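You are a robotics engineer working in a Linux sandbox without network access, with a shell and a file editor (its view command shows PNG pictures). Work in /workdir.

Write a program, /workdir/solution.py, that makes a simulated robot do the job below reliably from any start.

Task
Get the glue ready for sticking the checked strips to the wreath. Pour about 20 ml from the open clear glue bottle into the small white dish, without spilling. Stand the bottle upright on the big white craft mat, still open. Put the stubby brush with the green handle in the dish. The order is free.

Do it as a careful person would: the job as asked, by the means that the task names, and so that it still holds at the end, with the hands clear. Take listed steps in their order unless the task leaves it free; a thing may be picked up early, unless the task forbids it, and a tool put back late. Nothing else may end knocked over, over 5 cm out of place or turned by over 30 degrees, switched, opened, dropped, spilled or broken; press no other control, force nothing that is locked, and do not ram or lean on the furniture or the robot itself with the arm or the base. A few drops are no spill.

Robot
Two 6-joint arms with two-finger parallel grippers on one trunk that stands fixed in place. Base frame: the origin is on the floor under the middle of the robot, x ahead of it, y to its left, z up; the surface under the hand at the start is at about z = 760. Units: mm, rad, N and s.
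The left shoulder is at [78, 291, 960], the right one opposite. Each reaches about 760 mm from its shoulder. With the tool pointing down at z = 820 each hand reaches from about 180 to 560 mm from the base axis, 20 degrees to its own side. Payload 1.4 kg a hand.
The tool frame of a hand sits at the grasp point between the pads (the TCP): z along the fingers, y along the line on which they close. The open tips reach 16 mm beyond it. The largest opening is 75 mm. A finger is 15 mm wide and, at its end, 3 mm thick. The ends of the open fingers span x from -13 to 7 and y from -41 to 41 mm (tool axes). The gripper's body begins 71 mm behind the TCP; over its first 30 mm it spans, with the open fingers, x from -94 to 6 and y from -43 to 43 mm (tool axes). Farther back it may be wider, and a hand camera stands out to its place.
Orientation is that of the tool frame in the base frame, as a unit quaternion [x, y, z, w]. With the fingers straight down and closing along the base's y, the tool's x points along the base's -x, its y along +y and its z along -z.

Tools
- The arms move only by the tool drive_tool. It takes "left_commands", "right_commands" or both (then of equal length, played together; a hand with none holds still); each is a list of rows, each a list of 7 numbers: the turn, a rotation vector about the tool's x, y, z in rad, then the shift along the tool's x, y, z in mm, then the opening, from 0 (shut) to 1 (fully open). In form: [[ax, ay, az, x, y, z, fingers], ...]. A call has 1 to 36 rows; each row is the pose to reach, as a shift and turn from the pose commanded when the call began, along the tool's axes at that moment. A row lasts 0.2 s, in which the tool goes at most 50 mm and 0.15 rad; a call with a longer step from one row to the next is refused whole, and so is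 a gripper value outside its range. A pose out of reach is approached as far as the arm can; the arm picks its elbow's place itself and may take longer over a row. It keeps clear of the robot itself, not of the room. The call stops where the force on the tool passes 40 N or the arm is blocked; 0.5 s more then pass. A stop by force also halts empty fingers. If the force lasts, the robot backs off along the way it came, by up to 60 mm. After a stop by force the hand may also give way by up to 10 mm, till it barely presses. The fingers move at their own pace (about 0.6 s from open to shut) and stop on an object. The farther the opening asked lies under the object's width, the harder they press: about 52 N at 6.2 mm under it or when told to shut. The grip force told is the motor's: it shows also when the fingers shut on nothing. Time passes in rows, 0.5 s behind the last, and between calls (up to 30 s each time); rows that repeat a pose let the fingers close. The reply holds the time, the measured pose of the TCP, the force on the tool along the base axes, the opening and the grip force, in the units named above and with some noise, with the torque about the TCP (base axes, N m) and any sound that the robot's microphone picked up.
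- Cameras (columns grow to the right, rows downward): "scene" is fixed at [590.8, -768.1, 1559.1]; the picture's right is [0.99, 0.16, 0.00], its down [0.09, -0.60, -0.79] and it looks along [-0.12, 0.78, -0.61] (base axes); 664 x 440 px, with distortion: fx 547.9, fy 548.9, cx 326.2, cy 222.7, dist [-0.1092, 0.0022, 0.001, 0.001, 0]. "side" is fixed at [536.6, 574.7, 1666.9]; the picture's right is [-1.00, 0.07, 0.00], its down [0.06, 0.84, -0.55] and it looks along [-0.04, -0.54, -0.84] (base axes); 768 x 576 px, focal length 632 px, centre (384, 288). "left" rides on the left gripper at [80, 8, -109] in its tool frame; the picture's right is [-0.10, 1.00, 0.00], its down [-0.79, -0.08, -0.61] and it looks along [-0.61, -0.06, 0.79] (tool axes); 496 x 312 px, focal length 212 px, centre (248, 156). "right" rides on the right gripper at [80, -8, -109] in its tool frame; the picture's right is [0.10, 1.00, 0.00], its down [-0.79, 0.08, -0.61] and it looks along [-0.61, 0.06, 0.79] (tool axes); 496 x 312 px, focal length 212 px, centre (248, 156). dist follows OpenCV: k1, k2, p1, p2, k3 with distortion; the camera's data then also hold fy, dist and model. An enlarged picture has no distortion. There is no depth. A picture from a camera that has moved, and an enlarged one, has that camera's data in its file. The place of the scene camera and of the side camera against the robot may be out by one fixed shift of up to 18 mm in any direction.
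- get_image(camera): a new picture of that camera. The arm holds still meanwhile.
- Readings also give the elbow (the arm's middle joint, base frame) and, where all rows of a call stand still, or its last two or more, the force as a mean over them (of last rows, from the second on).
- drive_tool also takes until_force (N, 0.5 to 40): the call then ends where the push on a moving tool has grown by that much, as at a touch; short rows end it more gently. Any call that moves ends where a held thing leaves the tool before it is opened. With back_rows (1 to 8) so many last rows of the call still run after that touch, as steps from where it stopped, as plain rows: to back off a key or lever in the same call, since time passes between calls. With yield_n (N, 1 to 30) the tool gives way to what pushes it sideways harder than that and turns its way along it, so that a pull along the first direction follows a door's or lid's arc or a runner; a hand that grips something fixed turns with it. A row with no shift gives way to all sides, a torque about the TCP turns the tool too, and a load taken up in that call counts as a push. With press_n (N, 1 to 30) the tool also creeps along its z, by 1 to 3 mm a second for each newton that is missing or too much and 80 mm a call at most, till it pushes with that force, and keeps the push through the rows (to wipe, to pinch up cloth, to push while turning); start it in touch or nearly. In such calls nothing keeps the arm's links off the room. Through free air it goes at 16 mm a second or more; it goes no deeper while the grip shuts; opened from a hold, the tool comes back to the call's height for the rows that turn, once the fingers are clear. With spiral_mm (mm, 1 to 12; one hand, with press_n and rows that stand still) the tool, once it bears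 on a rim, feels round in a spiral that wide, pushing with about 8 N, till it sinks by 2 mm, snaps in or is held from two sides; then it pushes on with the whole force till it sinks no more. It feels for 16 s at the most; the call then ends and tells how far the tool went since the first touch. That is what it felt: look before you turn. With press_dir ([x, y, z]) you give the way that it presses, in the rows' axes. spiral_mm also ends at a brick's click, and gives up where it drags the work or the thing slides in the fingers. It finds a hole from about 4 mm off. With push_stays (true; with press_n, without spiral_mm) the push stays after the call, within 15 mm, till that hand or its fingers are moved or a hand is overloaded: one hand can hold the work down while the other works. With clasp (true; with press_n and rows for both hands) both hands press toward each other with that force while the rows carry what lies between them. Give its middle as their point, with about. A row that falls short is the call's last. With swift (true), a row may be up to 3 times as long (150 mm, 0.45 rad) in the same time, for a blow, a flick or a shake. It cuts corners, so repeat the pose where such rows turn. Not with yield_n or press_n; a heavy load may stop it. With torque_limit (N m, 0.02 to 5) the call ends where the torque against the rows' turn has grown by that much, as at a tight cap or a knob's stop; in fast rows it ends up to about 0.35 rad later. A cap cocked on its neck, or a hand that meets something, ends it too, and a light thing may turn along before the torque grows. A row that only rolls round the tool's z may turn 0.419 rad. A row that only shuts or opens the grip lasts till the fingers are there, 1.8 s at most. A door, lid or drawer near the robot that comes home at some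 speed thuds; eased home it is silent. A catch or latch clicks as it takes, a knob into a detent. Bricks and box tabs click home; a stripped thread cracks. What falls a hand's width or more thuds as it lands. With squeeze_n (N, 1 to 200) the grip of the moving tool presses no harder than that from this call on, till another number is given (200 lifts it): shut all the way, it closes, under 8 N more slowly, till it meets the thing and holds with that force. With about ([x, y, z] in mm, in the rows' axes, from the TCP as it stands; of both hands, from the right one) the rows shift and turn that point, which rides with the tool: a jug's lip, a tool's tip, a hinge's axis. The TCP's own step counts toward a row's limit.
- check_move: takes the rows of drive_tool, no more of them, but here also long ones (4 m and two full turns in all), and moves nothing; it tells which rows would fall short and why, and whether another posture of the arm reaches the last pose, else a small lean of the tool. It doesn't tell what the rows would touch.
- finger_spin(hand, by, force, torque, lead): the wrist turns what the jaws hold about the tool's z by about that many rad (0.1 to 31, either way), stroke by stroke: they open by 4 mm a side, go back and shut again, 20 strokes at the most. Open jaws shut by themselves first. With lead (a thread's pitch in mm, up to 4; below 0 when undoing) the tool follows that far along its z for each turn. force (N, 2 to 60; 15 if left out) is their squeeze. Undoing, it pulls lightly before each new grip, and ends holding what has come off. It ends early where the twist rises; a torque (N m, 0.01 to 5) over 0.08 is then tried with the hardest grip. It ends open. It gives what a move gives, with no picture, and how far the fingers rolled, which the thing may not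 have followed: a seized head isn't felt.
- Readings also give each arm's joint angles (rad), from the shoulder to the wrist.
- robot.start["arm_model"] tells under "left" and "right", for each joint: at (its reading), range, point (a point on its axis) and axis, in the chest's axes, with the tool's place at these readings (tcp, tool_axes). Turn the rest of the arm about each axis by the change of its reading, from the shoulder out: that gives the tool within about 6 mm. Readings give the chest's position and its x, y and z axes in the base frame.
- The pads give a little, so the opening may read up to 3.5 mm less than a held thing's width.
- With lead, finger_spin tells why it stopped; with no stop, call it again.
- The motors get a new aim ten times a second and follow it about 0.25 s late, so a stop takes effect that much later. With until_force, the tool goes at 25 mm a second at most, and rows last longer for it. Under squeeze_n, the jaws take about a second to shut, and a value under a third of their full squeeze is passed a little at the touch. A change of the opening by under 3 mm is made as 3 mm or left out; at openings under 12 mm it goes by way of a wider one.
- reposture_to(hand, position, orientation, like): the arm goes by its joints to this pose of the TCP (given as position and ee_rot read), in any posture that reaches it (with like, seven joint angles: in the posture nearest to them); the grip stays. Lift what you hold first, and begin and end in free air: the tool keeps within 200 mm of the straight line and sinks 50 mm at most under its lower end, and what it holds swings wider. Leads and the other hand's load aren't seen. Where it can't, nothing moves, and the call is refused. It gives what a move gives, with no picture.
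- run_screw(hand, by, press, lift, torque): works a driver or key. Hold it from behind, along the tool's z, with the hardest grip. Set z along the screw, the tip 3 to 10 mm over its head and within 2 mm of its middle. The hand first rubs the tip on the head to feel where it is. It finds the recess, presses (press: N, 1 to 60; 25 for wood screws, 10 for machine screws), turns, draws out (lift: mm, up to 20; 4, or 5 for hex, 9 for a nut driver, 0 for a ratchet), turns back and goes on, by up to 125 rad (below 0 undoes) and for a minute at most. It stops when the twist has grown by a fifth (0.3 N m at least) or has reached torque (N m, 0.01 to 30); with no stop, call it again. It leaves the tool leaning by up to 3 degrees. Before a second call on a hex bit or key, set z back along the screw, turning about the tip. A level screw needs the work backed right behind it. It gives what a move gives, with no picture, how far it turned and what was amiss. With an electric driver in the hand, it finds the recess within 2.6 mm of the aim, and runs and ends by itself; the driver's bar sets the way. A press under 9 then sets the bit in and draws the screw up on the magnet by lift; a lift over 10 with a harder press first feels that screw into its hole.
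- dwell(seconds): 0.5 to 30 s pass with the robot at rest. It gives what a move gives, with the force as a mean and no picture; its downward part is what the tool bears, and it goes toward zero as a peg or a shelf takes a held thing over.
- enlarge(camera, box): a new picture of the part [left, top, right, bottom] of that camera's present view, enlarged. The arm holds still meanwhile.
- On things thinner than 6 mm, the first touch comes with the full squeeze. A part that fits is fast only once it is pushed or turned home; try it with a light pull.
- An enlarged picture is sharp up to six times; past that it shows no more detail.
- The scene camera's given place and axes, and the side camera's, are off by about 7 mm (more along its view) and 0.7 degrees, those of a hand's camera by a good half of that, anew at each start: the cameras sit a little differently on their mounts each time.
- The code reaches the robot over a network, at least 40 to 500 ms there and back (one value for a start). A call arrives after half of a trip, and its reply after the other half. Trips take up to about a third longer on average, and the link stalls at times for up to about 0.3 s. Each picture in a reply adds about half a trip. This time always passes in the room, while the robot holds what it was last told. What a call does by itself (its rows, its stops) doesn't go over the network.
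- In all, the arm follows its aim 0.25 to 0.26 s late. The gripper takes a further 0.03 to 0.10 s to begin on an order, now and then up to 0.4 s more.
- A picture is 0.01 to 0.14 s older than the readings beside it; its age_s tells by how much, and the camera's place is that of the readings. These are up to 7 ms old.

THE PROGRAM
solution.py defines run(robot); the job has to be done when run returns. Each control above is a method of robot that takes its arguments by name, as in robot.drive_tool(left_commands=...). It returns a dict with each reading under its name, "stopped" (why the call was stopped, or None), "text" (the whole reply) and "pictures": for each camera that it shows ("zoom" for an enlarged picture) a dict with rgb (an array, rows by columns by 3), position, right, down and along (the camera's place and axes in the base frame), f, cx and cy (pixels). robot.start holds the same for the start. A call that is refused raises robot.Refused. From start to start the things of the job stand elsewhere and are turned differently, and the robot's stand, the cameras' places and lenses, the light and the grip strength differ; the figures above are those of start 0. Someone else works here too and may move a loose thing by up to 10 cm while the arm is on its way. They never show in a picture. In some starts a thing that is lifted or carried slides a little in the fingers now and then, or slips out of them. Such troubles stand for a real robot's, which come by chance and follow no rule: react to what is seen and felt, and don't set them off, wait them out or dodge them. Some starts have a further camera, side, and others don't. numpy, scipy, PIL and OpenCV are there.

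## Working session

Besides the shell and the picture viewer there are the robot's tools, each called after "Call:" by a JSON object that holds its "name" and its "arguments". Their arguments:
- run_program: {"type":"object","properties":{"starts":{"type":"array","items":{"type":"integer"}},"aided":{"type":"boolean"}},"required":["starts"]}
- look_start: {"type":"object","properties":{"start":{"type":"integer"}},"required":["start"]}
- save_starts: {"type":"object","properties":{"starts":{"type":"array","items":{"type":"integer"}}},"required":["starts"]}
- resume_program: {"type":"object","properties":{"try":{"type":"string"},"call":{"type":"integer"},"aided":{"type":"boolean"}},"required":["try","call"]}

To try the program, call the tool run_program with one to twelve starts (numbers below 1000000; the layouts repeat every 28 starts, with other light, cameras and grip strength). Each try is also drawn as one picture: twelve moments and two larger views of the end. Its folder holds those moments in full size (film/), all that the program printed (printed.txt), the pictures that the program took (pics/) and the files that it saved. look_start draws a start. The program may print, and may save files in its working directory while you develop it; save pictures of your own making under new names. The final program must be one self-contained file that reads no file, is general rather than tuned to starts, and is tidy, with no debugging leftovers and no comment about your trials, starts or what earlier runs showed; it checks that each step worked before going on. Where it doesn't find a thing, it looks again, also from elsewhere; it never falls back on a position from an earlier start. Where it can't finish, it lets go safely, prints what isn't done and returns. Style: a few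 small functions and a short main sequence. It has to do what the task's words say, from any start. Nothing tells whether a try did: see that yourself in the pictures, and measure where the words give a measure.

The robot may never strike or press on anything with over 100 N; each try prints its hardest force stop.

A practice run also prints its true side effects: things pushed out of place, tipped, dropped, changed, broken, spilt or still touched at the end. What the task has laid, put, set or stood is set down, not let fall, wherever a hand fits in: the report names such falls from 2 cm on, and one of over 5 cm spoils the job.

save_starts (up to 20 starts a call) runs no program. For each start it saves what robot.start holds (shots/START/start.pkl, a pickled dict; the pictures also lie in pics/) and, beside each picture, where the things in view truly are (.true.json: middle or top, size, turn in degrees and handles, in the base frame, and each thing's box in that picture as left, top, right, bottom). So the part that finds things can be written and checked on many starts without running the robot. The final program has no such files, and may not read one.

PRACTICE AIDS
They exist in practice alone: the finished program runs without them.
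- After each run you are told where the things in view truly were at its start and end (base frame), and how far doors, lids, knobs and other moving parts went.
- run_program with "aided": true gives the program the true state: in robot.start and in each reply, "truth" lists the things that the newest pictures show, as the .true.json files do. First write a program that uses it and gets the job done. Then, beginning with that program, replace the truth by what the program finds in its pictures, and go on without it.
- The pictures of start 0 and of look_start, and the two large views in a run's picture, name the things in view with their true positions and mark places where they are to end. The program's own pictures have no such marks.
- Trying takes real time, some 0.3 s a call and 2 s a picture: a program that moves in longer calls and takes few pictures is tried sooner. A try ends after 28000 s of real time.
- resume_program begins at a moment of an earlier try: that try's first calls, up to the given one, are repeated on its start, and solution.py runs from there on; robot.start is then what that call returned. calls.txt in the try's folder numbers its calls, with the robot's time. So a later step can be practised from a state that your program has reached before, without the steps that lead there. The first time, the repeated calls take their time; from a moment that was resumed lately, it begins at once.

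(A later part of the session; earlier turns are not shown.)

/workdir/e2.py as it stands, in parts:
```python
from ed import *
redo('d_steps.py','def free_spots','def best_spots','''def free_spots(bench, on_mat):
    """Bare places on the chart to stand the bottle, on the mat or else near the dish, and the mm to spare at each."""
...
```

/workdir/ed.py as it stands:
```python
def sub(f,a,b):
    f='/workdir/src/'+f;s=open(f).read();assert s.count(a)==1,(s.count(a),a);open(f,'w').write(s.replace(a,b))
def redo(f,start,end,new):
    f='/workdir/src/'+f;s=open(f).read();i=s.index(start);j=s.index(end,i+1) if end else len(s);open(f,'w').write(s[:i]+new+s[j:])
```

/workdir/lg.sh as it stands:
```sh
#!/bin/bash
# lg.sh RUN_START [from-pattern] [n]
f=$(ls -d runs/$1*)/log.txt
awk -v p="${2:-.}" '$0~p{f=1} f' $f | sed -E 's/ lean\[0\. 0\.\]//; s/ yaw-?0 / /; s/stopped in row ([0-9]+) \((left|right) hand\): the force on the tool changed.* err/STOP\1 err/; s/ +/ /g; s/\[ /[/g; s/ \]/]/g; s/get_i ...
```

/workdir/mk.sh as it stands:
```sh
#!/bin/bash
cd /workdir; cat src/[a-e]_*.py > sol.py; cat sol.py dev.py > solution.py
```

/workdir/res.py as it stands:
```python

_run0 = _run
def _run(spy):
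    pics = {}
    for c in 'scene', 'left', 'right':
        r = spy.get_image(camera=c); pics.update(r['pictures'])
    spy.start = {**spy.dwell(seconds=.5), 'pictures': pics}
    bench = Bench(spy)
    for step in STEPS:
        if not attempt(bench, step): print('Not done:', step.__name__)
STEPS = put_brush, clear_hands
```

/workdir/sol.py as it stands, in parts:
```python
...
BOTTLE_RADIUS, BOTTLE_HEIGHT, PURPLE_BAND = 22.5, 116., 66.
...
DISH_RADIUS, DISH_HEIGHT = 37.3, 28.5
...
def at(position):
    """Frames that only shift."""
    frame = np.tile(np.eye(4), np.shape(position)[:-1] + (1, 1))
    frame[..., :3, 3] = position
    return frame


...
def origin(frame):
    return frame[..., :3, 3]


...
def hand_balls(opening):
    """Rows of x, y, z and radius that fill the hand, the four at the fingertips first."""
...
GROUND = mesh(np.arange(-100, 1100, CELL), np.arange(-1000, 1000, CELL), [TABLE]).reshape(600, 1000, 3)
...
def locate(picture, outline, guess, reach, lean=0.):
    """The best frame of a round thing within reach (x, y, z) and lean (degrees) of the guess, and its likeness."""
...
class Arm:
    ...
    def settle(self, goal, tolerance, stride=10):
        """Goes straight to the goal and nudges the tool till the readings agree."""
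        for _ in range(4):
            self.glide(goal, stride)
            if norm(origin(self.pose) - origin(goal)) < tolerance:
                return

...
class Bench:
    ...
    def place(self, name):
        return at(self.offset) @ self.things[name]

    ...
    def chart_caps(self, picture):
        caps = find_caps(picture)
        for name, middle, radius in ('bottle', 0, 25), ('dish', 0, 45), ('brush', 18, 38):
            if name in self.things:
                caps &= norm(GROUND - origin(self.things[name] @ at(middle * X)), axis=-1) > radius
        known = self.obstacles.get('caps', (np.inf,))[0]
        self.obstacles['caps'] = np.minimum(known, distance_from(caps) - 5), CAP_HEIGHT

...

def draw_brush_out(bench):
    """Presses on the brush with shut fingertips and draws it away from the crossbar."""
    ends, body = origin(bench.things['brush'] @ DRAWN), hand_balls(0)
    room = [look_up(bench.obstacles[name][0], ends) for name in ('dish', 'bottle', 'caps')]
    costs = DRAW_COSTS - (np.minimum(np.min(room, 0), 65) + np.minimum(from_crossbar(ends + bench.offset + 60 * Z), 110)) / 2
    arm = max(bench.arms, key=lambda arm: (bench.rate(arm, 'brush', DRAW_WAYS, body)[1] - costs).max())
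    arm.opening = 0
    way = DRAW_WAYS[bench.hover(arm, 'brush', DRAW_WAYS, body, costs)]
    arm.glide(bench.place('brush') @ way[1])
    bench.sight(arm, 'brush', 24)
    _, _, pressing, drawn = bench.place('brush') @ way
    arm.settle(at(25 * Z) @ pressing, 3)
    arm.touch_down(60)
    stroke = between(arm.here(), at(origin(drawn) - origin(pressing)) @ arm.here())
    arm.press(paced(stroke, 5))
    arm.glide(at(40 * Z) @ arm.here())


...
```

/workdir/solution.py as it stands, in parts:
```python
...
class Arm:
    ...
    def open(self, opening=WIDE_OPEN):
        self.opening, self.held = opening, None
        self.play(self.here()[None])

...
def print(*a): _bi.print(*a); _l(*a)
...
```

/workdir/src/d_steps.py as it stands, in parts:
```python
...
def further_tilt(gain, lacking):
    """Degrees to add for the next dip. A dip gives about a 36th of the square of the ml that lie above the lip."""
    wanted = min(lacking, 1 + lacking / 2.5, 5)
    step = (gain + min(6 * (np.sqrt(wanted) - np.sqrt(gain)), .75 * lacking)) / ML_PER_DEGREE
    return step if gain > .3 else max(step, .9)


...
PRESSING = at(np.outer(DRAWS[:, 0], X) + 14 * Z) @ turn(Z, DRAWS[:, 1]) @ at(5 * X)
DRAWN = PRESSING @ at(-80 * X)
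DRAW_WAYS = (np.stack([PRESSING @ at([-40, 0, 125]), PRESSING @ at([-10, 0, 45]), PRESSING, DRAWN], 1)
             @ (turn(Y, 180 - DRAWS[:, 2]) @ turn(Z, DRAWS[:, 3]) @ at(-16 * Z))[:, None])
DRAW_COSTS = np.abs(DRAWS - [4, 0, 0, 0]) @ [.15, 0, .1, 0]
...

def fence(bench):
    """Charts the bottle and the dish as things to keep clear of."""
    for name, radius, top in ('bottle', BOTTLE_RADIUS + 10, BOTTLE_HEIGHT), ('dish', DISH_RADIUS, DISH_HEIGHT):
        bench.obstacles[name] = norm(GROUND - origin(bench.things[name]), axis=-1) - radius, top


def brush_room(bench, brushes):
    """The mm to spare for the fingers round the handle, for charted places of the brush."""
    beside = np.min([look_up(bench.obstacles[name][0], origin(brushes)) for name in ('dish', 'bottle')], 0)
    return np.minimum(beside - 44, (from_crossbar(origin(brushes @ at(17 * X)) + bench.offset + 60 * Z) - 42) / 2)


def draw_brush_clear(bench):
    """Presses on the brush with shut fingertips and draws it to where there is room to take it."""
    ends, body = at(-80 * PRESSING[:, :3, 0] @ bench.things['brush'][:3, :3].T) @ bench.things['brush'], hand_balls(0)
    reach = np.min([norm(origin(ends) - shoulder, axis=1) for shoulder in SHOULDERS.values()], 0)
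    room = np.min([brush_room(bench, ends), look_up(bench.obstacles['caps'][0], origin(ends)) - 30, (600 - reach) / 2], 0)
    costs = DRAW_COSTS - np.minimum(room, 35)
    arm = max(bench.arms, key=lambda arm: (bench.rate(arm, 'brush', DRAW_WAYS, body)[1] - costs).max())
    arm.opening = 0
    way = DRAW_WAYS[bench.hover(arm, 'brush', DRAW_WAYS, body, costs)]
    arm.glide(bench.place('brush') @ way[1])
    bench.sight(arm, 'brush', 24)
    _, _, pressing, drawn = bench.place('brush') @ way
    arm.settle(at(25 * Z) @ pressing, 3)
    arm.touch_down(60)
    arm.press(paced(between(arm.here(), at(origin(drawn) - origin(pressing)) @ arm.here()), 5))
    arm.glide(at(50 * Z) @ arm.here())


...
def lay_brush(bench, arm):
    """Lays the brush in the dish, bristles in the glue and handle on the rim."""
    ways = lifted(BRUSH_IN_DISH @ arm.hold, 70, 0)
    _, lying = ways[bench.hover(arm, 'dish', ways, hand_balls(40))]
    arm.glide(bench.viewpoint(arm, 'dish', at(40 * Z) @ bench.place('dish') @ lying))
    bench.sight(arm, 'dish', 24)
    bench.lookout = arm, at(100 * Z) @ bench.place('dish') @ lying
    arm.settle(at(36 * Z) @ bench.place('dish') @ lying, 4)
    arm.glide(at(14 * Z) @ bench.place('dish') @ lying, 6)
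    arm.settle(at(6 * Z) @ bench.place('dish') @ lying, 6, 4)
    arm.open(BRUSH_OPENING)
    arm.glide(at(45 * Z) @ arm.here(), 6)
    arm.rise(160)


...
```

```bash
cd /workdir; cat src/c_arm.py
```

```text
# ---------------------------------------------------------------- the arms and what they have seen

GRIP_WIDTHS = {'bottle': (34, 50), 'brush': (8, 36)}
THING_BALLS = {'bottle': np.array([[0, 0, 20, 23], [0, 0, 50, 23], [0, 0, 80, 22], [0, 0, 106, 12]]),
               'brush': np.array([[-8, 0, 7, 14], [18, 0, 7, 14], [42, 0, 7, 14]]),
               'dish': np.c_[DISH_RADIUS * bearing(np.arange(12) * np.pi / 6) + DISH_HEIGHT * Z, np.ones(12)]}


def loaded_hand(name, hold):
    thing = THING_BALLS[name]
    return np.vstack([hand_balls(GRIP_WIDTHS[name][1] - 5), np.c_[carry(inv(hold), thing[:, :3]), thing[:, 3]]])


def liking(ease):
    """More ease is better, but ever less so."""
    return np.minimum(ease, 25 * np.tanh(ease / 25))


class Arm:
    """One arm: its measured pose, the pose it was last told, what it holds, and the poses it could not reach."""

    def __init__(self, robot, side):
        self.robot, self.side = robot, side
        self.opening, self.held, self.hold, self.taken_at, self.balks = WIDE_OPEN, None, None, None, []
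        self.read(robot.start)
        self.aim, picture = self.pose, robot.start['pictures'][side]
        self.camera = {**picture, 'position': origin(inv(self.pose) @ at(picture['position'])),
                       **{axis: picture[axis] @ self.pose[:3, :3] for axis in ('right', 'down', 'along')}}

    def read(self, reply):
        self.pose = at(reply[f'{self.side}_position'])
        self.pose[:3, :3] = Rotation.from_quat(reply[f'{self.side}_ee_rot']).as_matrix()
        self.width = reply[f'{self.side}_gripper_width']

    def here(self):
        """The measured place with the told axes; starting every move from it takes out the sag."""
        return at(origin(self.pose) - origin(self.aim)) @ self.aim

    def play(self, poses, **options):
        """Drives through the poses in one call, and tells whether the last was reached."""
        steps = inv(self.here()) @ poses
        rows = np.c_[Rotation.from_matrix(steps[:, :3, :3]).as_rotvec(), origin(steps), [self.opening / WIDE_OPEN] * len(steps)]
        reply = self.robot.drive_tool(**{f'{self.side}_commands': rows.tolist()}, **options)
        self.read(reply)
        miss, limited = inv(poses[-1]) @ self.pose, 'out of reach' in reply['text']
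        astray = Rotation.from_matrix(miss[:3, :3]).magnitude() > np.radians(4) and not limited
        self.aim = self.pose if reply['stopped'] or astray and not options else poses[-1]
        if self.held and (self.width < GRIP_WIDTHS[self.held][0] or 'left the tool' in reply['text']):
            name, self.held = self.held, None
            raise Trouble(f'the {name} left the fingers')
        arrived = not reply['stopped'] and norm(origin(miss)) < (16 if limited else 50)
        if limited and not arrived and not reply['stopped']:
            self.balks.append(poses[-1])
        return arrived

    def follow(self, path, stride):
        poses = paced(path, stride)
        for part in np.array_split(poses, len(poses) // 25 + 1):
            if not self.play(np.vstack([paced(between(self.here(), part[0]), 45), part[1:]])):
                raise Trouble(f'the {self.side} arm was held up')

    def glide(self, goal, stride=15):
        self.follow(between(self.here(), goal), stride)

    def settle(self, goal, tolerance, stride=10):
        """Goes straight to the goal and nudges the tool till the readings agree."""
        for _ in range(4):
            self.glide(goal, stride)
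            if norm(origin(self.pose) - origin(goal)) < tolerance:
                return

    def rise(self, height):
        """Lifts a lower tool straight up to this height over the table, as far as the arm can."""
        lack = TABLE + height - origin(self.pose)[2]
        if lack > 20:
            self.play(paced(between(self.here(), at(lack * Z) @ self.here()), 12))

    def press(self, poses, **options):
        """Drives through the poses while the tool creeps down till it bears lightly on something."""
        return self.play(poses, press_n=3, press_dir=(-Z @ self.aim[:3, :3]).tolist(), **options)

    def touch_down(self, depth):
        """Lowers the tool, by about this depth at most, till it sinks no more."""
        lowest = origin(self.pose)[2] - depth
        while origin(self.pose)[2] > lowest:
            before = origin(self.pose)[2]
            self.press(np.array([self.here()] * 18))
            if origin(self.pose)[2] > before - 2:
                return
        raise Trouble('nothing was felt under the hand')

    def open(self, opening=WIDE_OPEN):
        self.opening, self.held = opening, None
        self.play(self.here()[None])

    def grip(self, name, hold):
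        self.opening = 0
        if name == 'brush':
            self.press(np.array([self.here()] * 12), squeeze_n=12)
        else:
            self.play(self.here()[None], squeeze_n=25)
        narrowest, widest = GRIP_WIDTHS[name]
        if not narrowest < self.width < widest:
            raise Trouble(f'the fingers missed the {name}')
        self.held, self.hold, self.taken_at = name, hold, self.here() @ inv(hold)

    def look(self):
        return self.robot.get_image(camera=self.side)['pictures'][self.side]

    def body(self):
        """Balls that fill the hand and what it holds."""
        return loaded_hand(self.held, self.hold) if self.held else hand_balls(self.opening)


class Bench:
    """The robot and its chart of the table. The hands find the charted things shifted by the offset."""

    def __init__(self, robot):
        self.robot = robot
        self.arms = [Arm(robot, side) for side in SHOULDERS]
        self.things, self.obstacles, self.offset, self.eye = {}, {}, np.zeros(3), np.zeros(3)
        self.poured, self.dry_floor, self.lookout, self.misses = 0., None, None, 0

    def place(self, name):
        return at(self.offset) @ self.things[name]

    def ease(self, arm, tools, body, floor=-50):
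        """The mm that each tool pose leaves to the joints' limits, the robot, the table and what is on it."""
        joints, play = inverse(arm.side, tools)
        for balk in arm.balks:
            play = np.minimum(play, norm((tools - balk) @ [0, 0, 100, 1], axis=-1) - 30)
        within = play > 0
        if not within.any():
            return play - 20
        centres = np.hstack([carry(tools[within], body[:, :3]), forward(arm.side, joints[within])[1]])
        radii = np.r_[body[:, 3], 34, 40, 42, 34, 34, 45]
        fingertips, forearm = np.arange(len(radii)) < 4, np.arange(len(radii)) >= len(radii) - 3
        charted = centres - self.offset
        height = charted[..., 2] - TABLE
        gaps = [from_crossbar(centres) - 5 * fingertips, height - floor, height + 50 * fingertips]
        gaps += [norm((centres - shoulder)[..., :2], axis=-1) - 50 + 500 * forearm for shoulder in SHOULDERS.values()]
        for name, (distance, top) in self.obstacles.items():
            above = height - top + 70 * fingertips * (name == 'clutter')
            gaps.append(np.hypot(look_up(distance, charted), np.maximum(above, 0)))
        gaps = np.vstack([(np.array(gaps) - radii).min(-1), 1.5 * play[within]])
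        play = play - 20
        play[within] = -4 * np.logaddexp.reduce(-gaps / 4)
        return play

    def view(self, arm, name, tools):
        """The share of the thing that the hand camera would see from each tool pose."""
        marks, body = carry(inv(tools) @ self.place(name), THING_BALLS[name][:, :3]), arm.body()
        middle = np.array([arm.camera['cx'], arm.camera['cy']])
        seen = (np.abs(project(arm.camera, marks) - middle) < middle - 16).all(-1)
        for share in np.linspace(.3, 1, 20):
            points = arm.camera['position'] + share * (marks - arm.camera['position'])
            seen &= (norm(points[..., None, :] - body[:, :3], axis=-1) > body[:, 3]).all(-1)
            seen &= from_crossbar(carry(tools, points)) > 6
        return seen.mean(-1)

    def viewpoint(self, arm, name, near):
        """The tool pose round about this one that shows the thing best."""
        shifts = mesh(np.arange(-60, 61, 15), np.arange(-60, 61, 15), [0, 20])
        tools = at(shifts) @ near
        safety = 3 * np.minimum(self.ease(arm, tools, arm.body()), 10)
        return tools[(80 * self.view(arm, name, tools) + safety - norm(shifts, axis=1) / 3).argmax()]

    def travel(self, arm, goal):
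        """Takes the tool to the goal by the joints, bending the way round whatever is near."""
        share = np.linspace(0, 1, 241)[:, None, None]
        bulges = np.random.default_rng(0).normal(size=(500, 6)) * np.linspace(0, .7, 500)[:, None]
        start, end = inverse(arm.side, arm.here())[0], inverse(arm.side, goal)[0]
        ways = start + share * (end - start) + 4 * share * (1 - share) * bulges
        tools = forward(arm.side, ways[::10])[0]
        ease = self.ease(arm, tools, arm.body(), CAP_HEIGHT if arm.held else BOTTLE_HEIGHT)
        if arm.held == 'bottle':
            ease = np.minimum(ease, 3 * (58 - np.degrees(np.arccos(np.clip((tools @ inv(arm.hold))[..., 2, 2], -1, 1)))))
        slack = 100 * share[::10, 0]
        lack = (np.minimum(np.minimum(ease[0] + slack, ease[-1] + slack[::-1]), 30) - ease).max(0)
        best = (lack + 8 * norm(bulges, axis=1)).argmin()
        if lack[best] > 25:
            raise Trouble(f'the {arm.side} arm has no clear way')
        arm.follow(forward(arm.side, ways[:, best])[0], 25 if arm.held else 36)

    def park(self, arm):
        """Swings an empty arm up and back beside its shoulder, out of the cameras' sight."""
        rest = forward(arm.side, np.array([1.9 * np.sign(SHOULDERS[arm.side][1]), -.2, 2, 1.15, 0, 0]))[0]
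        if not arm.held and norm(origin(arm.pose) - origin(rest)) > 40:
            arm.rise(180)
            self.travel(arm, rest)

    def fixed_views(self):
        for arm in self.arms:
            self.park(arm)
        for camera in sorted({'scene', 'side'} & set(self.robot.start['pictures'])):
            yield self.robot.get_image(camera=camera)['pictures'][camera]

    def hand_views(self):
        for arm in self.arms:
            outward = np.sign(SHOULDERS[arm.side][1])
            for yaw in [] if arm.held else [.9, .2, -.5]:
                self.travel(arm, forward(arm.side, np.array([outward * yaw, .15, 1.35, 1.4, 0, 0]))[0])
                yield arm.look()
            self.park(arm)

    def survey(self, *names):
        """Finds the things and charts the table, with the hand cameras too if the fixed ones aren't sure."""
        pictures, frames, sureness, thorough = [], [], [], self.misses % 3 == 2
        for views in self.fixed_views, self.hand_views:
            for picture in views():
                found = [FINDERS[name][0](picture) for name in names]
                pictures.append(picture)
                frames.append([frame for frame, _ in found])
                sureness.append([score / FINDERS[name][1] for name, (_, score) in zip(names, found)])
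                if min(sureness[-1]) > 1.25 and not thorough:
                    break
            missing = [name for name, sure in zip(names, np.max(sureness, 0)) if sure < 1]
            if not missing and not thorough:
                break
        for arm in self.arms:
            self.park(arm)
        if missing:
            raise Trouble(f'the {missing[0]} was not found')
        main = np.min(sureness, 1).argmax()
        self.things = {name: frames[main if sureness[main][k] >= 1 else np.argmax(sureness, 0)[k]][k] for k, name in enumerate(names)}
        trusted = not self.misses and np.allclose(self.eye, pictures[main]['position'])
        self.offset, self.eye = SAG * Z + trusted * self.offset * (X + Y), pictures[main]['position']
        self.obstacles = {'clutter': (distance_from(find_clutter(pictures[main])), CLUTTER_HEIGHT)}
        self.chart_caps(pictures[main])

    def chart_caps(self, picture):
        caps = find_caps(picture)
        for name, middle, radius in ('bottle', 0, 25), ('dish', 0, 45), ('brush', 18, 38):
            if name in self.things:
                caps &= norm(GROUND - origin(self.things[name] @ at(middle * X)), axis=-1) > radius
        known = self.obstacles.get('caps', (np.inf,))[0]
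        self.obstacles['caps'] = np.minimum(known, distance_from(caps) - 5), CAP_HEIGHT

    def sight(self, arm, name, reach):
        """Finds a thing again with the hand camera; gives the picture and the thing's frame in it."""
        picture, expected = arm.look(), self.place(name)
        if name == 'brush':
            frame, score = find_brush(picture, self.offset[2])
        else:
            frame, score = locate(picture, bottle_outline if name == 'bottle' else dish_outline, expected, (reach, reach, 24), 7)
        least, anchor = {'bottle': (.55, PURPLE_BAND), 'dish': (.65, DISH_HEIGHT), 'brush': (.45, 0)}[name]
        if score < least or norm(origin(frame) - origin(expected)) > 1.5 * reach:
            self.misses += 1
            raise Trouble(f'the {name} is not where it was seen')
        shift = origin(frame @ at(anchor * Z)) - origin(expected @ at(anchor * Z))
        moved = shift * (X + Y) * (norm((self.offset + shift)[:2]) > 42)
        self.offset = self.offset + shift - moved
        if name == 'bottle':
            self.offset[2] = np.clip(self.offset[2], SAG - 12, SAG + 16)
        self.things[name] = at(-self.offset) @ frame if name == 'brush' else at(moved) @ self.things[name]
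        if not arm.held and reach > 40:
            self.chart_caps({**picture, 'position': picture['position'] - self.offset})
        return picture, frame

    def rate(self, arm, name, ways, body):
        """The ease and the merit of each way, given as a row of tool poses in the thing's frame."""
        tools = self.place(name) @ ways
        ease = self.ease(arm, tools, body).min(1)
        return ease, liking(ease) + 20 * self.view(arm, name, tools[:, :3]).mean(1)

    def hover(self, arm, name, ways, body, cost=0):
        """Takes the best way to its first pose and looks, till the choice stands; gives the way's number."""
        choice = None
        for _ in range(4):
            ease, merit = self.rate(arm, name, ways, body)
            merit -= cost
            if choice is not None and (ease[choice] > 12 or merit[choice] > merit.max() - 3):
                break
            choice = merit.argmax()
            self.travel(arm, self.viewpoint(arm, name, self.place(name) @ ways[choice, 0]))
            self.sight(arm, name, 52)
        self.misses = 0
        if ease[choice] < -14:
            raise Trouble(f'the {name} is out of reach')
        return choice
```

```bash
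cd /workdir; cat src/b_vision.py
```

```text
# ---------------------------------------------------------------- pictures

CELL = 2.
GROUND = mesh(np.arange(-100, 1100, CELL), np.arange(-1000, 1000, CELL), [TABLE]).reshape(600, 1000, 3)


def blur(image, sigma):
    return cv2.GaussianBlur(image, (0, 0), sigma)


def project(picture, points):
    """Column and row of points in a picture."""
    rays = points - picture['position']
    depth = np.maximum(rays @ picture['along'], 1)
    x, y = rays @ picture['right'] / depth, rays @ picture['down'] / depth
    k1, k2 = picture.get('dist', (0, 0))[:2]
    square = np.minimum(x * x + y * y, 2)
    bulge = 1 + k1 * square + k2 * square ** 2
    return np.stack([picture['cx'] - .5 + picture['f'] * x * bulge,
                     picture['cy'] - .5 + picture.get('fy', picture['f']) * y * bulge], -1)


def sample(image, pixels):
    """The image's values at pixels given as column and row; not a number outside it."""
    count = pixels.size // 2
    block = np.resize(pixels.astype(np.float32), (count // 1024 + 1, 1024, 2))
    values = cv2.remap(image, block, None, cv2.INTER_LINEAR, borderValue=(np.nan,) * 4)
    return values.reshape(-1, *image.shape[2:])[:count].reshape(pixels.shape[:-1] + image.shape[2:])


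def shades(picture, sigma=.7):
    """Lightness, greenness and warmth as logarithms, so that light and colour cast only add a constant."""
    red, green, blue = np.moveaxis(np.log(blur(picture['rgb'].astype(np.float32), sigma) + 12), -1, 0)
    return np.dstack([(red + green + blue) / 3, green - (red + blue) / 2, red - blue])


def edges(picture, sigma):
    """Edge directions as doubled angles, faint edges counting nearly as much as strong ones; and purple lines on white."""
    light, green, warm = cv2.split(shades(picture, max(.6, sigma / 2)))
    slopes = [cv2.Sobel(layer, cv2.CV_32F, 1, 0) + 1j * cv2.Sobel(layer, cv2.CV_32F, 0, 1)
              for layer in (light / 8, blur(green, sigma) * 3 / 8)]
    doubled, energy = sum(s * s for s in slopes), sum(np.abs(s) ** 2 for s in slopes)
    scale = np.sqrt(blur(energy, sigma) * blur(energy, 3 * sigma)) + (.012 / max(1, sigma / 1.2)) ** 2
    gaudy = np.maximum(np.maximum(green - np.median(green), np.abs(warm - np.median(warm)) / 3) - .12, 0)
    purple = blur(np.clip((blur(green - 3 * gaudy, 3 * sigma) - green) * 12, -.5, 1), sigma)
    return np.dstack([blur(doubled.real, sigma) / scale, blur(doubled.imag, sigma) / scale, purple])


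def arc(radius, height, span, count, weight=1.):
    """Radius, height, angle from the viewer and weight of points on a level arc, as the outlines give them."""
    return radius, height, np.radians(span) * (2 * np.arange(count) + 1 - count) / count, weight


def dish_outline(away, above):
    return [arc(DISH_RADIUS, DISH_HEIGHT, 180, 36)]


def bottle_outline(away, above, overhead=2.3):
    """What shows of the bottle from so far away and above; from overhead it is rings, with no further ring outside."""
    def brim(angle, weight=1., beyond=0):
        lean, leans = np.arctan2(22 - away * np.cos(angle), above - 90), [-.01, .01, .22, .26, .32, .7, .8]
        return (np.interp(lean, leans, [22, 22.5, 22.5, 19.6, 18.6, 18, 12]) + beyond,
                np.interp(lean, leans, [1.5, 82, 82, 94, 97, 98, 104.5]), angle, weight)

    def sides(heights):
        radius, upper, lower = (np.interp(heights + step, *BOTTLE_PROFILE) for step in (0, .5, -.5))
        graze = np.arccos(np.clip((radius + (upper - lower) * (above - heights)) / away, -1, 1))
        return [(radius, heights, graze, 1.), (radius, heights, -graze, 1.)]

    steepness = np.median((above - 90) / np.maximum(away, 1))
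    if steepness > overhead:
        around = np.arange(28) * np.pi / 14
        return [brim(around, 2), brim(around[::2], -1.3, 1.9), brim(around[1::2], -1.3, 3.1),
                arc(10.2, BOTTLE_HEIGHT, 180, 20, 1.5), arc(9.2, 106, 180, 10)]
    shoulder = [brim(np.radians(np.linspace(100, 260, 17)))] if steepness > .33 else sides(np.linspace(86, 113, 8))
    return [*shoulder, *sides(np.linspace(8, 80, 7)), arc(22.6, PURPLE_BAND, 80, 14), arc(21.5, 1.5, 70, 6),
            arc(10.2, BOTTLE_HEIGHT, 180, 10)]


def held_bottle_outline(away, above):
    return bottle_outline(away, above, 1.2)


def likeness(picture, field, outline, frames):
    """How well a round thing's outline lies on the picture's edges, for each of its frames."""
    if len(frames) > 4000:
        return np.concatenate([likeness(picture, field, outline, half) for half in np.array_split(frames, 2)])
    eye = np.einsum('nji,nj->ni', frames[:, :3, :3], picture['position'] - origin(frames))
    away = norm(eye[:, :2], axis=1, keepdims=True)
    parts = [np.broadcast_arrays(*part, away)[:4] for part in outline(away, eye[:, 2:])]
    radius, height, angle, weight = np.concatenate(parts, -1)
    angle = angle + np.arctan2(eye[:, 1:2], eye[:, :1])
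    pixels, further = (project(picture, carry(frames, radius[..., None] * bearing(angle + step) + height[..., None] * Z))
                       for step in (0, .002))
    along = weight * np.exp(2j * np.angle((further - pixels) @ [1, 1j]))
    match = (sample(field, pixels) * np.stack([-along.real, -along.imag, 2 * (height == PURPLE_BAND)], -1)).sum(-1)
    return np.nansum(match, 1) / np.maximum(np.isfinite(match).sum(1), .6 * match.shape[1])


def locate(picture, outline, guess, reach, lean=0.):
    """The best frame of a round thing within reach (x, y, z) and lean (degrees) of the guess, and its likeness."""
    middle = at(np.concatenate([np.ravel(part[1]) for part in outline(*np.full((2, 1, 1), 200.))]).mean() * Z)
    scale = picture['f'] / norm(origin(guess @ middle) - picture['position'])
    limits, random = np.r_[reach, lean, lean] + 1e-9, np.random.default_rng(0)

    def frames(steps):
        frame = at(steps[:, :3])
        frame[:, :3, :3] = Rotation.from_rotvec(np.c_[steps[:, 3:], 0 * steps[:, 0]], degrees=True).as_matrix()
        return guess @ middle @ frame @ inv(middle)

    def scores(steps, field):
        fits = likeness(picture, field, outline, frames(steps.reshape(-1, 5)))
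        return fits.reshape(steps.shape[:-1]) - (steps / limits) ** 2 @ [0, 0, .15, .05, .05]

    pitch = 4 if max(reach) > 30 else 2
    axes = [step * np.arange(-(half // step), half // step + 1) for half, step in zip(reach, (pitch, pitch, 4))]
    steps = mesh(*axes, [0.], [0.])
    coarse = scores(steps, edges(picture, max(1, .4 * pitch * scale))).reshape([len(axis) for axis in axes])
    best = steps[np.argsort(-np.where(coarse == ndimage.maximum_filter(coarse, 3), coarse, coarse - .1), None)[:24]]
    for width, count in (1.1, 24), (.7, 8), (.45, 3):
        field = edges(picture, max(1, width * scale))
        for _ in range(6):
            tries = best[:count, None] + random.normal(size=(1000 // count, 5)) * 3 * width * random.random((1000 // count, 1)) ** 2
            tries = np.clip(np.hstack([best[:count, None], tries]), -limits, limits)
            fits = scores(tries, field)
            best = tries[np.arange(count), fits.argmax(1)][np.argsort(-fits.max(1))]
    return frames(best)[0], fits.max()


def top_view(picture, height):
    """The shades over GROUND at this height above it: zero for bare table, and -2 out of sight."""
    view = sample(shades(picture), project(picture, GROUND + height * Z))
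    light, green = view[..., 0], ndimage.uniform_filter(np.nan_to_num(view[..., 1]), 7)
    near = (np.abs(GROUND[..., :2] - [450, 0]) < [250, 450]).all(-1) & np.isfinite(light)
    near = near if near.any() else np.isfinite(light)
    lit = near & (light > np.percentile(light[near], 90) - .6)
    bare = lit & (green < np.percentile(green[lit], 40))
    return cv2.split(np.nan_to_num(view - np.median(view[bare], axis=0), nan=-2))


def look_up(chart, points):
    """The values of a chart over GROUND under the points."""
    cells = np.clip((points[..., :2] - GROUND[0, 0, :2]) / CELL + .5, 0, np.array(chart.shape[:2]) - 1).astype(int)
    return chart[cells[..., 0], cells[..., 1]]


def distance_from(mask):
    return CELL * np.minimum(cv2.distanceTransform((~mask).astype(np.uint8), cv2.DIST_L2, 5), 500)


def find_clutter(picture):
    """Where anything but smooth table or mat is seen, or nothing at all."""
    light, green, warm = top_view(picture, 2)
    rough = blur(np.abs(light - blur(light, 3)), 3)
    plain = (light > -1) & (np.abs(blur(green, 2)) < .09) & (np.abs(blur(warm, 2)) < .16)
    return ~plain | (rough > .012 + 2 * np.median(rough[plain]))


def find_caps(picture):
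    """Where small white things stand on the table."""
    light, green, warm = top_view(picture, 10)
    white = blur(np.where(light > -.7, np.clip(green, -.01, .045), np.float32(.045)), 2.5)
    ring = np.abs(np.hypot(*np.ogrid[-16:17, -16:17]) - 15) < .5
    around = (cv2.dilate(white, ring.astype(np.uint8)) + 2 * cv2.filter2D(white, -1, ring / ring.sum())) / 3
    return (white - around > .02) & (blur(light, 2) > -.5) & (blur(np.abs(warm), 2) < .12)


def find_mat(picture):
    """The mat's frame, with x along its length, and how well a pale oblong of its size fits there."""
    light, green, warm = top_view(picture, 2)
    green = blur(green, 2)
    plain = (light > -.6) & (np.abs(warm) < .25) & (np.abs(green) < .09)
    pale = np.where(plain, np.clip((green - .022) / .012, -1, 1), np.float32(0))[::2, ::2]
    ahead = np.float32((norm(GROUND[..., :2], axis=-1) < 900) & (GROUND[..., 0] > 400))[::2, ::2]
    size = (MAT_SIZE / 4).astype(int)
    best = 0, None
    for angle in range(0, 180, 2):
        warp = cv2.getRotationMatrix2D((250, 150), angle, 1) + [[0, 0, 0], [0, 0, 100]]
        turned = cv2.warpAffine(pale, warp, (500, 500))
        inner, whole, outer = (cv2.boxFilter(turned, -1, (size + rim).tolist(), normalize=False) for rim in (-16, 0, 16))
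        fits = whole + 3 * (2 * whole - inner - outer)
        _, fit, _, cell = cv2.minMaxLoc(fits * cv2.warpAffine(ahead, warp, (500, 500)))
        column, row = (cv2.invertAffineTransform(warp) @ [*cell, 1]).round().astype(int)
        if fit > best[0]:
            best = fit, at(GROUND[2 * row, 2 * column]) @ turn(Z, 90 - angle)
    return best[1], best[0] / size.prod()


def brush_colours(picture, height):
    """Where the teal of the brush's handle is seen, and where the straw of its bristles."""
    _, green, warm = top_view(picture, height)
    return (green > .13) & (warm < -.8 * green) & (warm > -2.4 * green), (warm > .06) & (warm + green > .19) & (warm < 3.5 * green)


def behind_crossbar(eye, points):
    """Whether the crossbar comes between the eye and the points."""
    levels = CROSSBAR_MIDDLE[2] + CROSSBAR_HALF[2] * np.array([-1, 0, 1])
    passing = [points + (eye - points) * (level - points[..., 2:]) / (eye - points)[..., 2:] for level in levels]
    return from_crossbar(np.array(passing)).min(0) < 8


def find_brush(picture, height=0.):
    """The brush's frame (under its handle, x toward the bristles) and how well its colours fit there."""
    teal, straw = brush_colours(picture, height + 7)
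    hidden = .3 * (behind_crossbar(picture['position'], GROUND) & (GROUND[..., 0] > 80))
    chart = blur(np.dstack([np.maximum(teal, hidden), np.maximum(straw, hidden), teal | straw]), 1.2)
    plan = mesh(np.arange(-25, 60, 4), np.arange(-22, 23, 4), [0])
    along, across = plan[:, 0], np.abs(plan[:, 1])
    parts = np.c_[(np.abs(along) < 20) & (across < 15 - .2 * np.abs(along)), (np.abs(along - 39) < 15) & (across < 15),
                  (np.abs(along - 17) > 40) | (across > 20)]
    frames = [at([0, 0, TABLE])[None]]
    for colour, middle in (teal, 0), (straw, 39):
        blobs = ndimage.label(colour)[0]
        for blob in np.flatnonzero(np.abs(np.bincount(blobs.ravel()) * CELL ** 2 - 1300) < 1100):
            frames.append(at(GROUND[blobs == blob].mean(0)) @ turn(Z, np.arange(0, 360, 8)) @ at(-middle * X))
    frames, nudges = np.vstack(frames), mesh(*[np.arange(-3, 4)] * 3)
    for step in 3, 1.5, .7, 0:
        handle, bristles, outside = (look_up(chart, carry(frames, plan)) * parts / parts.sum(0)).sum(1).T
        fits = .55 * (handle + np.minimum(bristles, 4 * handle)) - outside
        best = frames[fits.argmax()]
        frames = best @ at(step * nudges * (X + Y) + 17 * X) @ turn(Z, 2 * step * nudges[:, 2]) @ at(-17 * X)
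    return at(height * Z) @ best, fits.max()


def find_bottle(picture):
    return locate(picture, bottle_outline, at([450, 0, TABLE]), (380, 600, 0))


def find_dish(picture):
    return locate(picture, dish_outline, at([450, 0, TABLE]), (380, 600, 0))


FINDERS = {'bottle': (find_bottle, .5), 'dish': (find_dish, .8), 'mat': (find_mat, .5), 'brush': (find_brush, .5)}


def gauge(picture, dish):
    """How much whiter the dish's floor is than its wall, and the ml it holds if glue covers that floor."""
    way = np.arange(-20, 22, .25)
    depth = np.maximum(way, 0)
    radius = 23 + np.minimum(way, 0) + .52 * depth
    sight = origin(dish) - picture['position']
    spokes = bearing(np.arctan2(sight[1], sight[0]) + np.radians(np.arange(-80, 81, 2)))[:, None]
    points = carry(dish, radius[:, None] * spokes + (4.5 + depth[:, None]) * Z)
    white = sample(shades(picture), project(picture, points)) @ [1, 0, -3]
    steps = np.nan_to_num(white[:, :-12] - white[:, 12:])
    shore = np.median(way[6 + steps.argmax(1)][np.isfinite(white[:, -1])])
    volumes = np.cumsum(np.pi * radius ** 2 * np.gradient(depth)) / 1000
    return np.nanmean(white[:, way < -2]) - np.nanmedian(white[:, way > 17]), np.interp(shore, way, volumes)
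```

```bash
cd /workdir; cat > e1.py <<'EOF'
from ed import *
redo('d_steps.py','def fence(bench):','def brush_room','')
sub('c_arm.py',"""        self.chart_caps(pictures[main])

""","""        self.chart_caps(pictures[main])
        if 'brush' in names:
            self.fence()

    def fence(self):
        \"\"\"Charts the bottle and the dish as things to keep clear of.\"\"\"
        for name, radius, top in ('bottle', BOTTLE_RADIUS + 10, BOTTLE_HEIGHT), ('dish', DISH_RADIUS, DISH_HEIGHT):
            self.obstacles[name] = norm(GROUND - origin(self.things[name]), axis=-1) - radius, top

""")
sub('c_arm.py',"""        if not arm.held and reach > 40:
            self.chart_caps({**picture, 'position': picture['position'] - self.offset})
        return picture, frame
""","""        if not arm.held and reach > 40:
            self.chart_caps({**picture, 'position': picture['position'] - self.offset})
        if name == 'brush' and norm(origin(frame) - origin(self.place('dish'))) < 150:
            self.rechart_dish(picture)
        return picture, frame

    def rechart_dish(self, picture):
        \"\"\"Moves the dish on the chart to where a hand's picture shows it, if it does.\"\"\"
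        frame, score = locate(picture, dish_outline, self.place('dish'), (30, 30, 4))
        if score > .75:
            self.things['dish'] = at((origin(frame) - origin(self.place('dish'))) * (X + Y)) @ self.things['dish']
            self.fence()
""")
sub('d_steps.py',"arm.settle(at(6 * Z) @ bench.place('dish') @ lying, 6, 4)","arm.settle(at(5 * Z) @ bench.place('dish') @ lying, 8, 4)")
sub('d_steps.py',"1 + lacking / 2.5, 5)","1 + lacking / 2.5, 3.5)")
sub('d_steps.py',"""DRAWN = PRESSING @ at(-80 * X)
DRAW_WAYS = (np.stack([PRESSING @ at([-40, 0, 125]), PRESSING @ at([-10, 0, 45]), PRESSING, DRAWN], 1)
""","""DRAW_SHIFTS = -80 * PRESSING[:, :3, 0]
DRAW_WAYS = (np.stack([PRESSING @ at([-40, 0, 125]), PRESSING @ at([-10, 0, 45]), PRESSING, at(DRAW_SHIFTS) @ PRESSING], 1)
""")
sub('d_steps.py',"ends, body = at(-80 * PRESSING[:, :3, 0] @ bench.things['brush'][:3, :3].T) @ bench.things['brush'], hand_balls(0)","ends, body = bench.things['brush'] @ at(DRAW_SHIFTS), hand_balls(0)")
EOF
python3 e1.py; sed -i "s/draw_brush_out/draw_brush_clear/" dev.py; ./mk.sh; python3 -m pyflakes sol.py; python3 -c "import sol"; diff <(sed -n '/^def survey_brush/,/^def lay_brush/p' runs/024_start28/solution.py) /dev/null | cut -c3-; grep -n "" runs/024_start48/calls.txt | sed -n 60,85p | cut -c1-150
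```

```text
62d0
def survey_brush(bench):
    bench.survey('brush', 'dish', 'bottle')
    for name, radius, top in ('bottle', BOTTLE_RADIUS + 10, BOTTLE_HEIGHT), ('dish', DISH_RADIUS, DISH_HEIGHT):
        bench.obstacles[name] = norm(GROUND - origin(bench.things[name]), axis=-1) - radius, top


def brush_room(bench):
    return from_crossbar(origin(bench.place('brush') @ at(17 * X)) + 60 * Z)


def draw_brush_out(bench):
    """Presses on the brush with shut fingertips and draws it away from the crossbar."""
    ends, body = origin(bench.things['brush'] @ DRAWN), hand_balls(0)
    room = [look_up(bench.obstacles[name][0], ends) for name in ('dish', 'bottle', 'caps')]
    costs = DRAW_COSTS - (np.minimum(np.min(room, 0), 65) + np.minimum(from_crossbar(ends + bench.offset + 60 * Z), 110)) / 2
    arm = max(bench.arms, key=lambda arm: (bench.rate(arm, 'brush', DRAW_WAYS, body)[1] - costs).max())
    arm.opening = 0
    way = DRAW_WAYS[bench.hover(arm, 'brush', DRAW_WAYS, body, costs)]
    arm.glide(bench.place('brush') @ way[1])
    bench.sight(arm, 'brush', 24)
    _, _, pressing, drawn = bench.place('brush') @ way
    arm.settle(at(25 * Z) @ pressing, 3)
    arm.touch_down(60)
    stroke = between(arm.here(), at(origin(drawn) - origin(pressing)) @ arm.here())
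    arm.press(paced(stroke, 5))
    arm.glide(at(40 * Z) @ arm.here())


def plan_brush(bench, arm):
    """How good this arm's best hold on the brush is, and what each hold costs by the time it is in the dish."""
    laying = [bench.ease(arm, bench.place('dish') @ lifted(BRUSH_IN_DISH @ aligned(hold), 70, 0), hand_balls(40)).min(1).max()
              for hold in BRUSH_HOLDS]
    costs = BRUSH_COSTS + np.maximum(8 - np.array(laying), 0)
    return (bench.rate(arm, 'brush', BRUSH_WAYS, hand_balls(BRUSH_OPENING))[1] - costs).max(), arm, costs


def take_brush(bench):
    """Finds the brush, feels for the table on both sides of its handle, and lifts it; gives the arm that holds it."""
    survey_brush(bench)
    for _ in range(3):
        if brush_room(bench) < 65:
            draw_brush_out(bench)
            survey_brush(bench)
    _, arm, costs = max((plan_brush(bench, arm) for arm in bench.arms), key=lambda plan: plan[0])
    arm.opening = BRUSH_OPENING
    hold = BRUSH_HOLDS[bench.hover(arm, 'brush', BRUSH_WAYS, arm.body(), costs)]
    if brush_room(bench) < 42:
        raise Trouble('the brush lies too near the crossbar')
    arm.glide(at(45 * Z) @ bench.place('brush') @ hold)
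    bench.sight(arm, 'brush', 24)
    arm.settle(at(28 * Z) @ bench.place('brush') @ hold, 2.5)
    arm.touch_down(65)
    height = (origin(arm.pose) - origin(bench.place('brush') @ hold))[2]
    bench.offset[2] += height + 2 - BRUSH_OPENING / 2 * abs(hold[2, 1])
    bench.sight(arm, 'brush', 16)
    arm.settle(at((origin(arm.pose) - origin(bench.place('brush') @ hold)) * Z) @ bench.place('brush') @ hold, 4)
    arm.grip('brush', aligned(hold))
    arm.settle(at(60 * Z) @ arm.here(), 20, 8)
    return arm


def lay_brush(bench, arm):
60:60 177.2 s drive_tool
61:61 181.9 s drive_tool
62:62 182.0 s get_image
63:63 186.5 s get_image
64:64 196.4 s drive_tool
65:65 196.6 s get_image
66:66 199.4 s drive_tool
67:67 199.6 s get_image
68:68 202.8 s drive_tool
69:69 207.4 s drive_tool
70:70 207.6 s get_image
71:71 218.3 s drive_tool
72:72 223.5 s drive_tool
73:73 223.7 s get_image
74:74 226.8 s drive_tool
75:75 226.9 s get_image
76:76 229.7 s drive_tool
77:77 229.8 s get_image
78:78 231.5 s drive_tool
79:79 235.8 s drive_tool
80:80 240.0 s drive_tool
81:81 244.2 s drive_tool
82:82 244.4 s get_image
83:83 245.7 s drive_tool
84:84 250.2 s drive_tool
85:85 252.4 s drive_tool
python3.13: No module named pyflakes
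```

```bash
cd /workdir; cat lq.sh; grep -n -A60 "bottle_is_on_mat" runs/024_start48/log.txt | cut -c1-200 | head -90
```

```text
#!/bin/bash
./lg.sh "$1" "$2" 2000 | grep -v "locate \(dish\|bottle\) .* 760.\]\( yaw0\)\?$" | grep -v "^[0-9]* \(scene\|side\|left\|right\)$" | grep -v find_mat | sed -E 's/ press=\[[^]]*\]//; s/(left|right) LIMIT: row [0-9]+ \(row [0-9]+: /LIM(/; s/ mm and [0-9.]+ rad//' | head -${3:-60}
139:> bottle_is_on_mat True inside 68
140-63 get_image scene
141-> find_brush 0.89 [363.6 -180.5 760.] yaw-1
142-> locate dish 1.06 [374. -56. 760.] yaw0
143-> locate bottle 0.78 [582. -172. 760.] yaw0
144-64 t196 r 20r [365 -163 922] F [0 0 0] w 49.5 err [-3 1 3] 0.4d
145-65 get_image right
146-> find_brush 0.93 [371.1 -170.7 766.] yaw-6
147-> offset [7.5 9.8 6.] view 1.00
148-> hover brush right 74 [0 0 85 0] ease [71.5 56. 16.7]
149-66 t199 r 7r [369 -168 831] F [-1 0 2] w 49.5 err [5 2 2] 0.9d
150-67 get_image right brush[386 -106 767]/3/0
151-> find_brush 0.93 [364.8 -113.5 766.] yaw3
152-put_brush: the brush is not where it was seen
153-68 t203 r 10r [366 -168 930] F [0 -1 -2] w 49.5 err [-3 0 -10] 1.1d
154-69 t207 r 19r [-13 -514 984] F [0 -3 2] w 49.5 err [-1 -4 7] 0.3d
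155-70 get_image scene
156-> find_brush 0.78 [367.6 -130.8 760.] yaw14
157-> locate dish 1.05 [378. -56. 760.] yaw0
158-> locate bottle 0.79 [582. -172. 760.] yaw0
159-71 t218 l 24r [433 493 1001] F [-9 -2 -4] w 50.0 err [0 -2 -3] 0.8d
160-72 t224 l 23r [364 -133 928] F [-4 10 -2] w 50.0 err [2 -1 9] 0.9d
161-73 get_image left
162-> find_brush 0.95 [372.8 -105.9 766.] yaw1
163-> offset [5.1 24.9 6.] view 1.00
164-74 t227 l 7r [363 -106 915] F [-5 10 -2] w 50.0 err [-3 1 -4] 0.8d
165-75 get_image left
166-> find_brush 0.95 [373. -105.5 766.] yaw2
167-> offset [5.4 25.3 6.] view 1.00
168-> hover brush left 123 [20 0 70 180] ease [18.6 23.8 7.3]
169-76 t230 l 6r [367 -110 831] F [1 -4 2] w 50.0 err [0 -4 2] 1.1d
170-77 get_image left
171-> find_brush 0.95 [373. -105.8 766.] yaw2
172-> offset [5.4 25. 6.] view 1.00
173-78 t232 l 2r [368 -107 813] F [0 -1 3] w 50.0 err [1 0 1] 1.1d
174-79 t236 l 18r [371 -110 804] F [-2 1 4] w 50.0 press=3 err [3 -3 -9] 2.2d
175-80 t240 l 18r [370 -107 779] F [-3 3 5] w 50.0 press=3 err [-1 3 -24] 1.1d
176-81 t244 l 18r [370 -107 779] F [-2 3 7] w 50.0 press=3 err [0 0 0] 1.1d
177-82 get_image left dish[376 -53 790]/-17/67
178-> find_brush 0.95 [375.6 -105.1 763.3] yaw0
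179-> offset [8. 25.7 3.3] view 1.00
180-83 t246 l 1r [369 -107 779] F [1 -5 6] w 50.0 err [0 -2 0] 1.4d
181-84 t250 l 12r [370 -105 779] F [-2 -2 6] w 29.6 press=3 squee=12 err [0 2 0] 2.0d
182-85 t252 l 8r [368 -96 806] F [0 0 -2] w 29.6 err [-2 8 -33] 1.1d
183-86 t254 l 5r [372 -107 846] F [-2 6 -3] w 29.6 err [2 -3 7] 0.7d
184-87 t258 l 15r [376 -38 888] F [4 -4 0] w 29.6 err [-1 -4 1] 0.4d
185-88 get_image left dish[385 -22 775]/-23/0 brush[384 -33 867]/47/35
186-> locate dish 0.83 [388.2 -16.1 764.4] lean[3.3 -0.8] yaw0
187-> offset [11.9 39.6 4.3] view 0.50
188-> hover dish left 9 ease [54.7 9.]
189-89 t261 l 5r [340 -2 858] F [6 -7 -1] w 29.6 err [4 4 0] 0.7d
190-90 get_image left brush[349 5 837]/48/35
191-> locate dish 0.95 [384.5 -13.2 772.3] lean[2.3 -1.] yaw0
192-> offset [11.9 39.6 12.3] view 0.83
193-91 t263 l 5r [372 -34 867] F [-8 7 -2] w 29.6 err [-4 -2 5] 0.4d
194-92 t264 l 1r [375 -32 861] F [-3 2 -1] w 29.6 err [-1 0 0] 0.4d
195-93 t265 l 4r [378 -34 842] F [1 0 2] w 29.6 err [2 -2 3] 0.7d
196-94 t266 l 3r [377 -33 832] F [1 -2 2] w 29.6 err [1 0 0] 0.5d
197-95 t267 l 1r [378 -33 832] F [0 0 1] w 49.6 err [0 0 0] 0.6d
198-96 t270 l 8r [374 -29 862] F [-1 1 -2] w 49.6 err [-4 4 -15] 1.2d
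199-97 t271 l 5r [375 -29 921] F [-4 4 -4] w 49.6 err [1 0 1] 1.1d
```

```bash
cd /workdir; cat > z4.py <<'EOF'
import json,glob,numpy as np
for s in range(28):
    T={}
    for f in glob.glob(f'shots/{s}/pics/*.true.json'):
        d=json.load(open(f)); d=d if isinstance(d,list) else d.get('things',d)
        for t in d: T[t['name']]=t
    try:
        b,d,o=(np.array(T[n]['centre']) for n in('stubby brush','glue dish','tacky glue bottle'))
        print(s,b.round(),'dish',round(np.linalg.norm((b-d)[:2])-37),'bottle',round(np.linalg.norm((b-o)[:2])))
    except Exception as e: print(s,e)
EOF
python3 z4.py; ./mk.sh; cat res.py >> solution.py
```

```text
0 [381. -19. 767.] dish 109 bottle 168
1 [262.  -7. 767.] dish 175 bottle 193
2 [ 333. -159.  767.] dish 252 bottle 81
3 [ 579. -220.  767.] dish 220 bottle 229
4 [ 203. -148.  767.] dish 233 bottle 170
5 [276. -29. 767.] dish 94 bottle 169
6 [ 290. -141.  767.] dish 210 bottle 108
7 [269. -89. 767.] dish 116 bottle 127
8 [ 365. -130.  767.] dish 124 bottle 149
9 [338.  49. 767.] dish 134 bottle 168
10 [ 237. -176.  767.] dish 152 bottle 200
11 [ 293. -137.  767.] dish 170 bottle 214
12 [314. -82. 767.] dish 131 bottle 188
13 [211. -40. 767.] dish 149 bottle 314
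14 [393. -52. 767.] dish 88 bottle 107
15 [ 278. -214.  767.] dish 320 bottle 139
16 [313. -52. 767.] dish 126 bottle 172
17 [ 282. -141.  767.] dish 174 bottle 136
18 [ 221. -410.  767.] dish 226 bottle 96
19 [ 500. -181.  767.] dish 185 bottle 218
20 [ 384. -164.  767.] dish 81 bottle 76
21 [ 206. -252.  767.] dish 144 bottle 226
22 [ 582. -189.  767.] dish 121 bottle 170
23 [280.  35. 767.] dish 105 bottle 318
24 [228.  15. 767.] dish 170 bottle 233
25 [448. -34. 767.] dish 90 bottle 180
26 [ 220. -104.  767.] dish 241 bottle 117
27 [353.  21. 767.] dish 177 bottle 254
```

Call:
{"name": "resume_program", "arguments": {"try": "024_start48", "call": 69, "aided": true}}

```text
start 48: the program ran to its end; ended at 324 s after 50 calls; force stops 0; side effects: none; picture: runs/025_start48/film.png
truly, at the start (base frame, mm): tacky glue bottle middle [386.0, -240.0, 818.0], turned 61.0 degrees; glue dish middle [378.0, -46.0, 775.0], turned -22.0 degrees; craft mat middle [733.0, 52.0, 761.0], turned -90.0 degrees; stubby brush middle [384.0, -164.0, 767.0], turned -6.0 degrees; glue bottle cap middle [300.0, -280.0, 779.0], turned -90.0 degrees; spring clamp middle [443.0, 205.0, 765.0], turned -75.0 degrees; fifth clamp jaw middle [455.0, 212.0, 765.0], turned to -0.0 degrees (shut 0.0, open 34.0); spring clamp middle [463.0, 270.0, 765.0], turned -24.0 degrees; fourth clamp jaw middle [465.0, 283.0, 765.0], turned to -0.0 degrees (shut 0.0, open 34.0); glue stick middle [523.0, -348.0, 774.0], slid to 0.0 (shut 0.0, open 60.0); spring clamp middle [456.0, 323.0, 765.0], turned 22.0 degrees; third clamp jaw middle [448.0, 334.0, 765.0], turned to -0.0 degrees (shut 0.0, open 34.0)
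truly, at the end (base frame, mm): tacky glue bottle middle [581.0, -152.0, 820.0], turned 91.0 degrees; glue dish middle [378.0, -46.0, 775.0], turned -23.0 degrees; craft mat middle [733.0, 52.0, 761.0], turned -90.0 degrees; stubby brush middle [385.0, -51.0, 785.0], turned 138.0 degrees; glue bottle cap middle [300.0, -280.0, 779.0], turned -90.0 degrees
truly, parts that move: fifth clamp jaw turns from 0 (shut) to 34 (open) degrees: -0 at the start, -0 to -0 on the way, -0 at the end; fourth clamp jaw turns from 0 (shut) to 34 (open) degrees: -0 at the start, -0 to -0 on the way, -0 at the end; glue stick slides from 0 (shut) to 60 (open) mm: 0 at the start, 0 to 0 on the way, 0 at the end; third clamp jaw turns from 0 (shut) to 34 (open) degrees: -0 at the start, -0 to -0 on the way, -0 at the end; glue gun switch slides from 0 (shut) to 6 (open) mm: -0 at the start, -0 to -0 on the way, -0 at the end; glue gun trigger turns from 0 (shut) to 17 (open) degrees: -0 at the start, -0 to -0 on the way, -0 at the end; second clamp jaw turns from 0 (shut) to 34 (open) degrees: -0 at the start, -0 to -0 on the way, -0 at the end
put_brush: the right arm was held up
```

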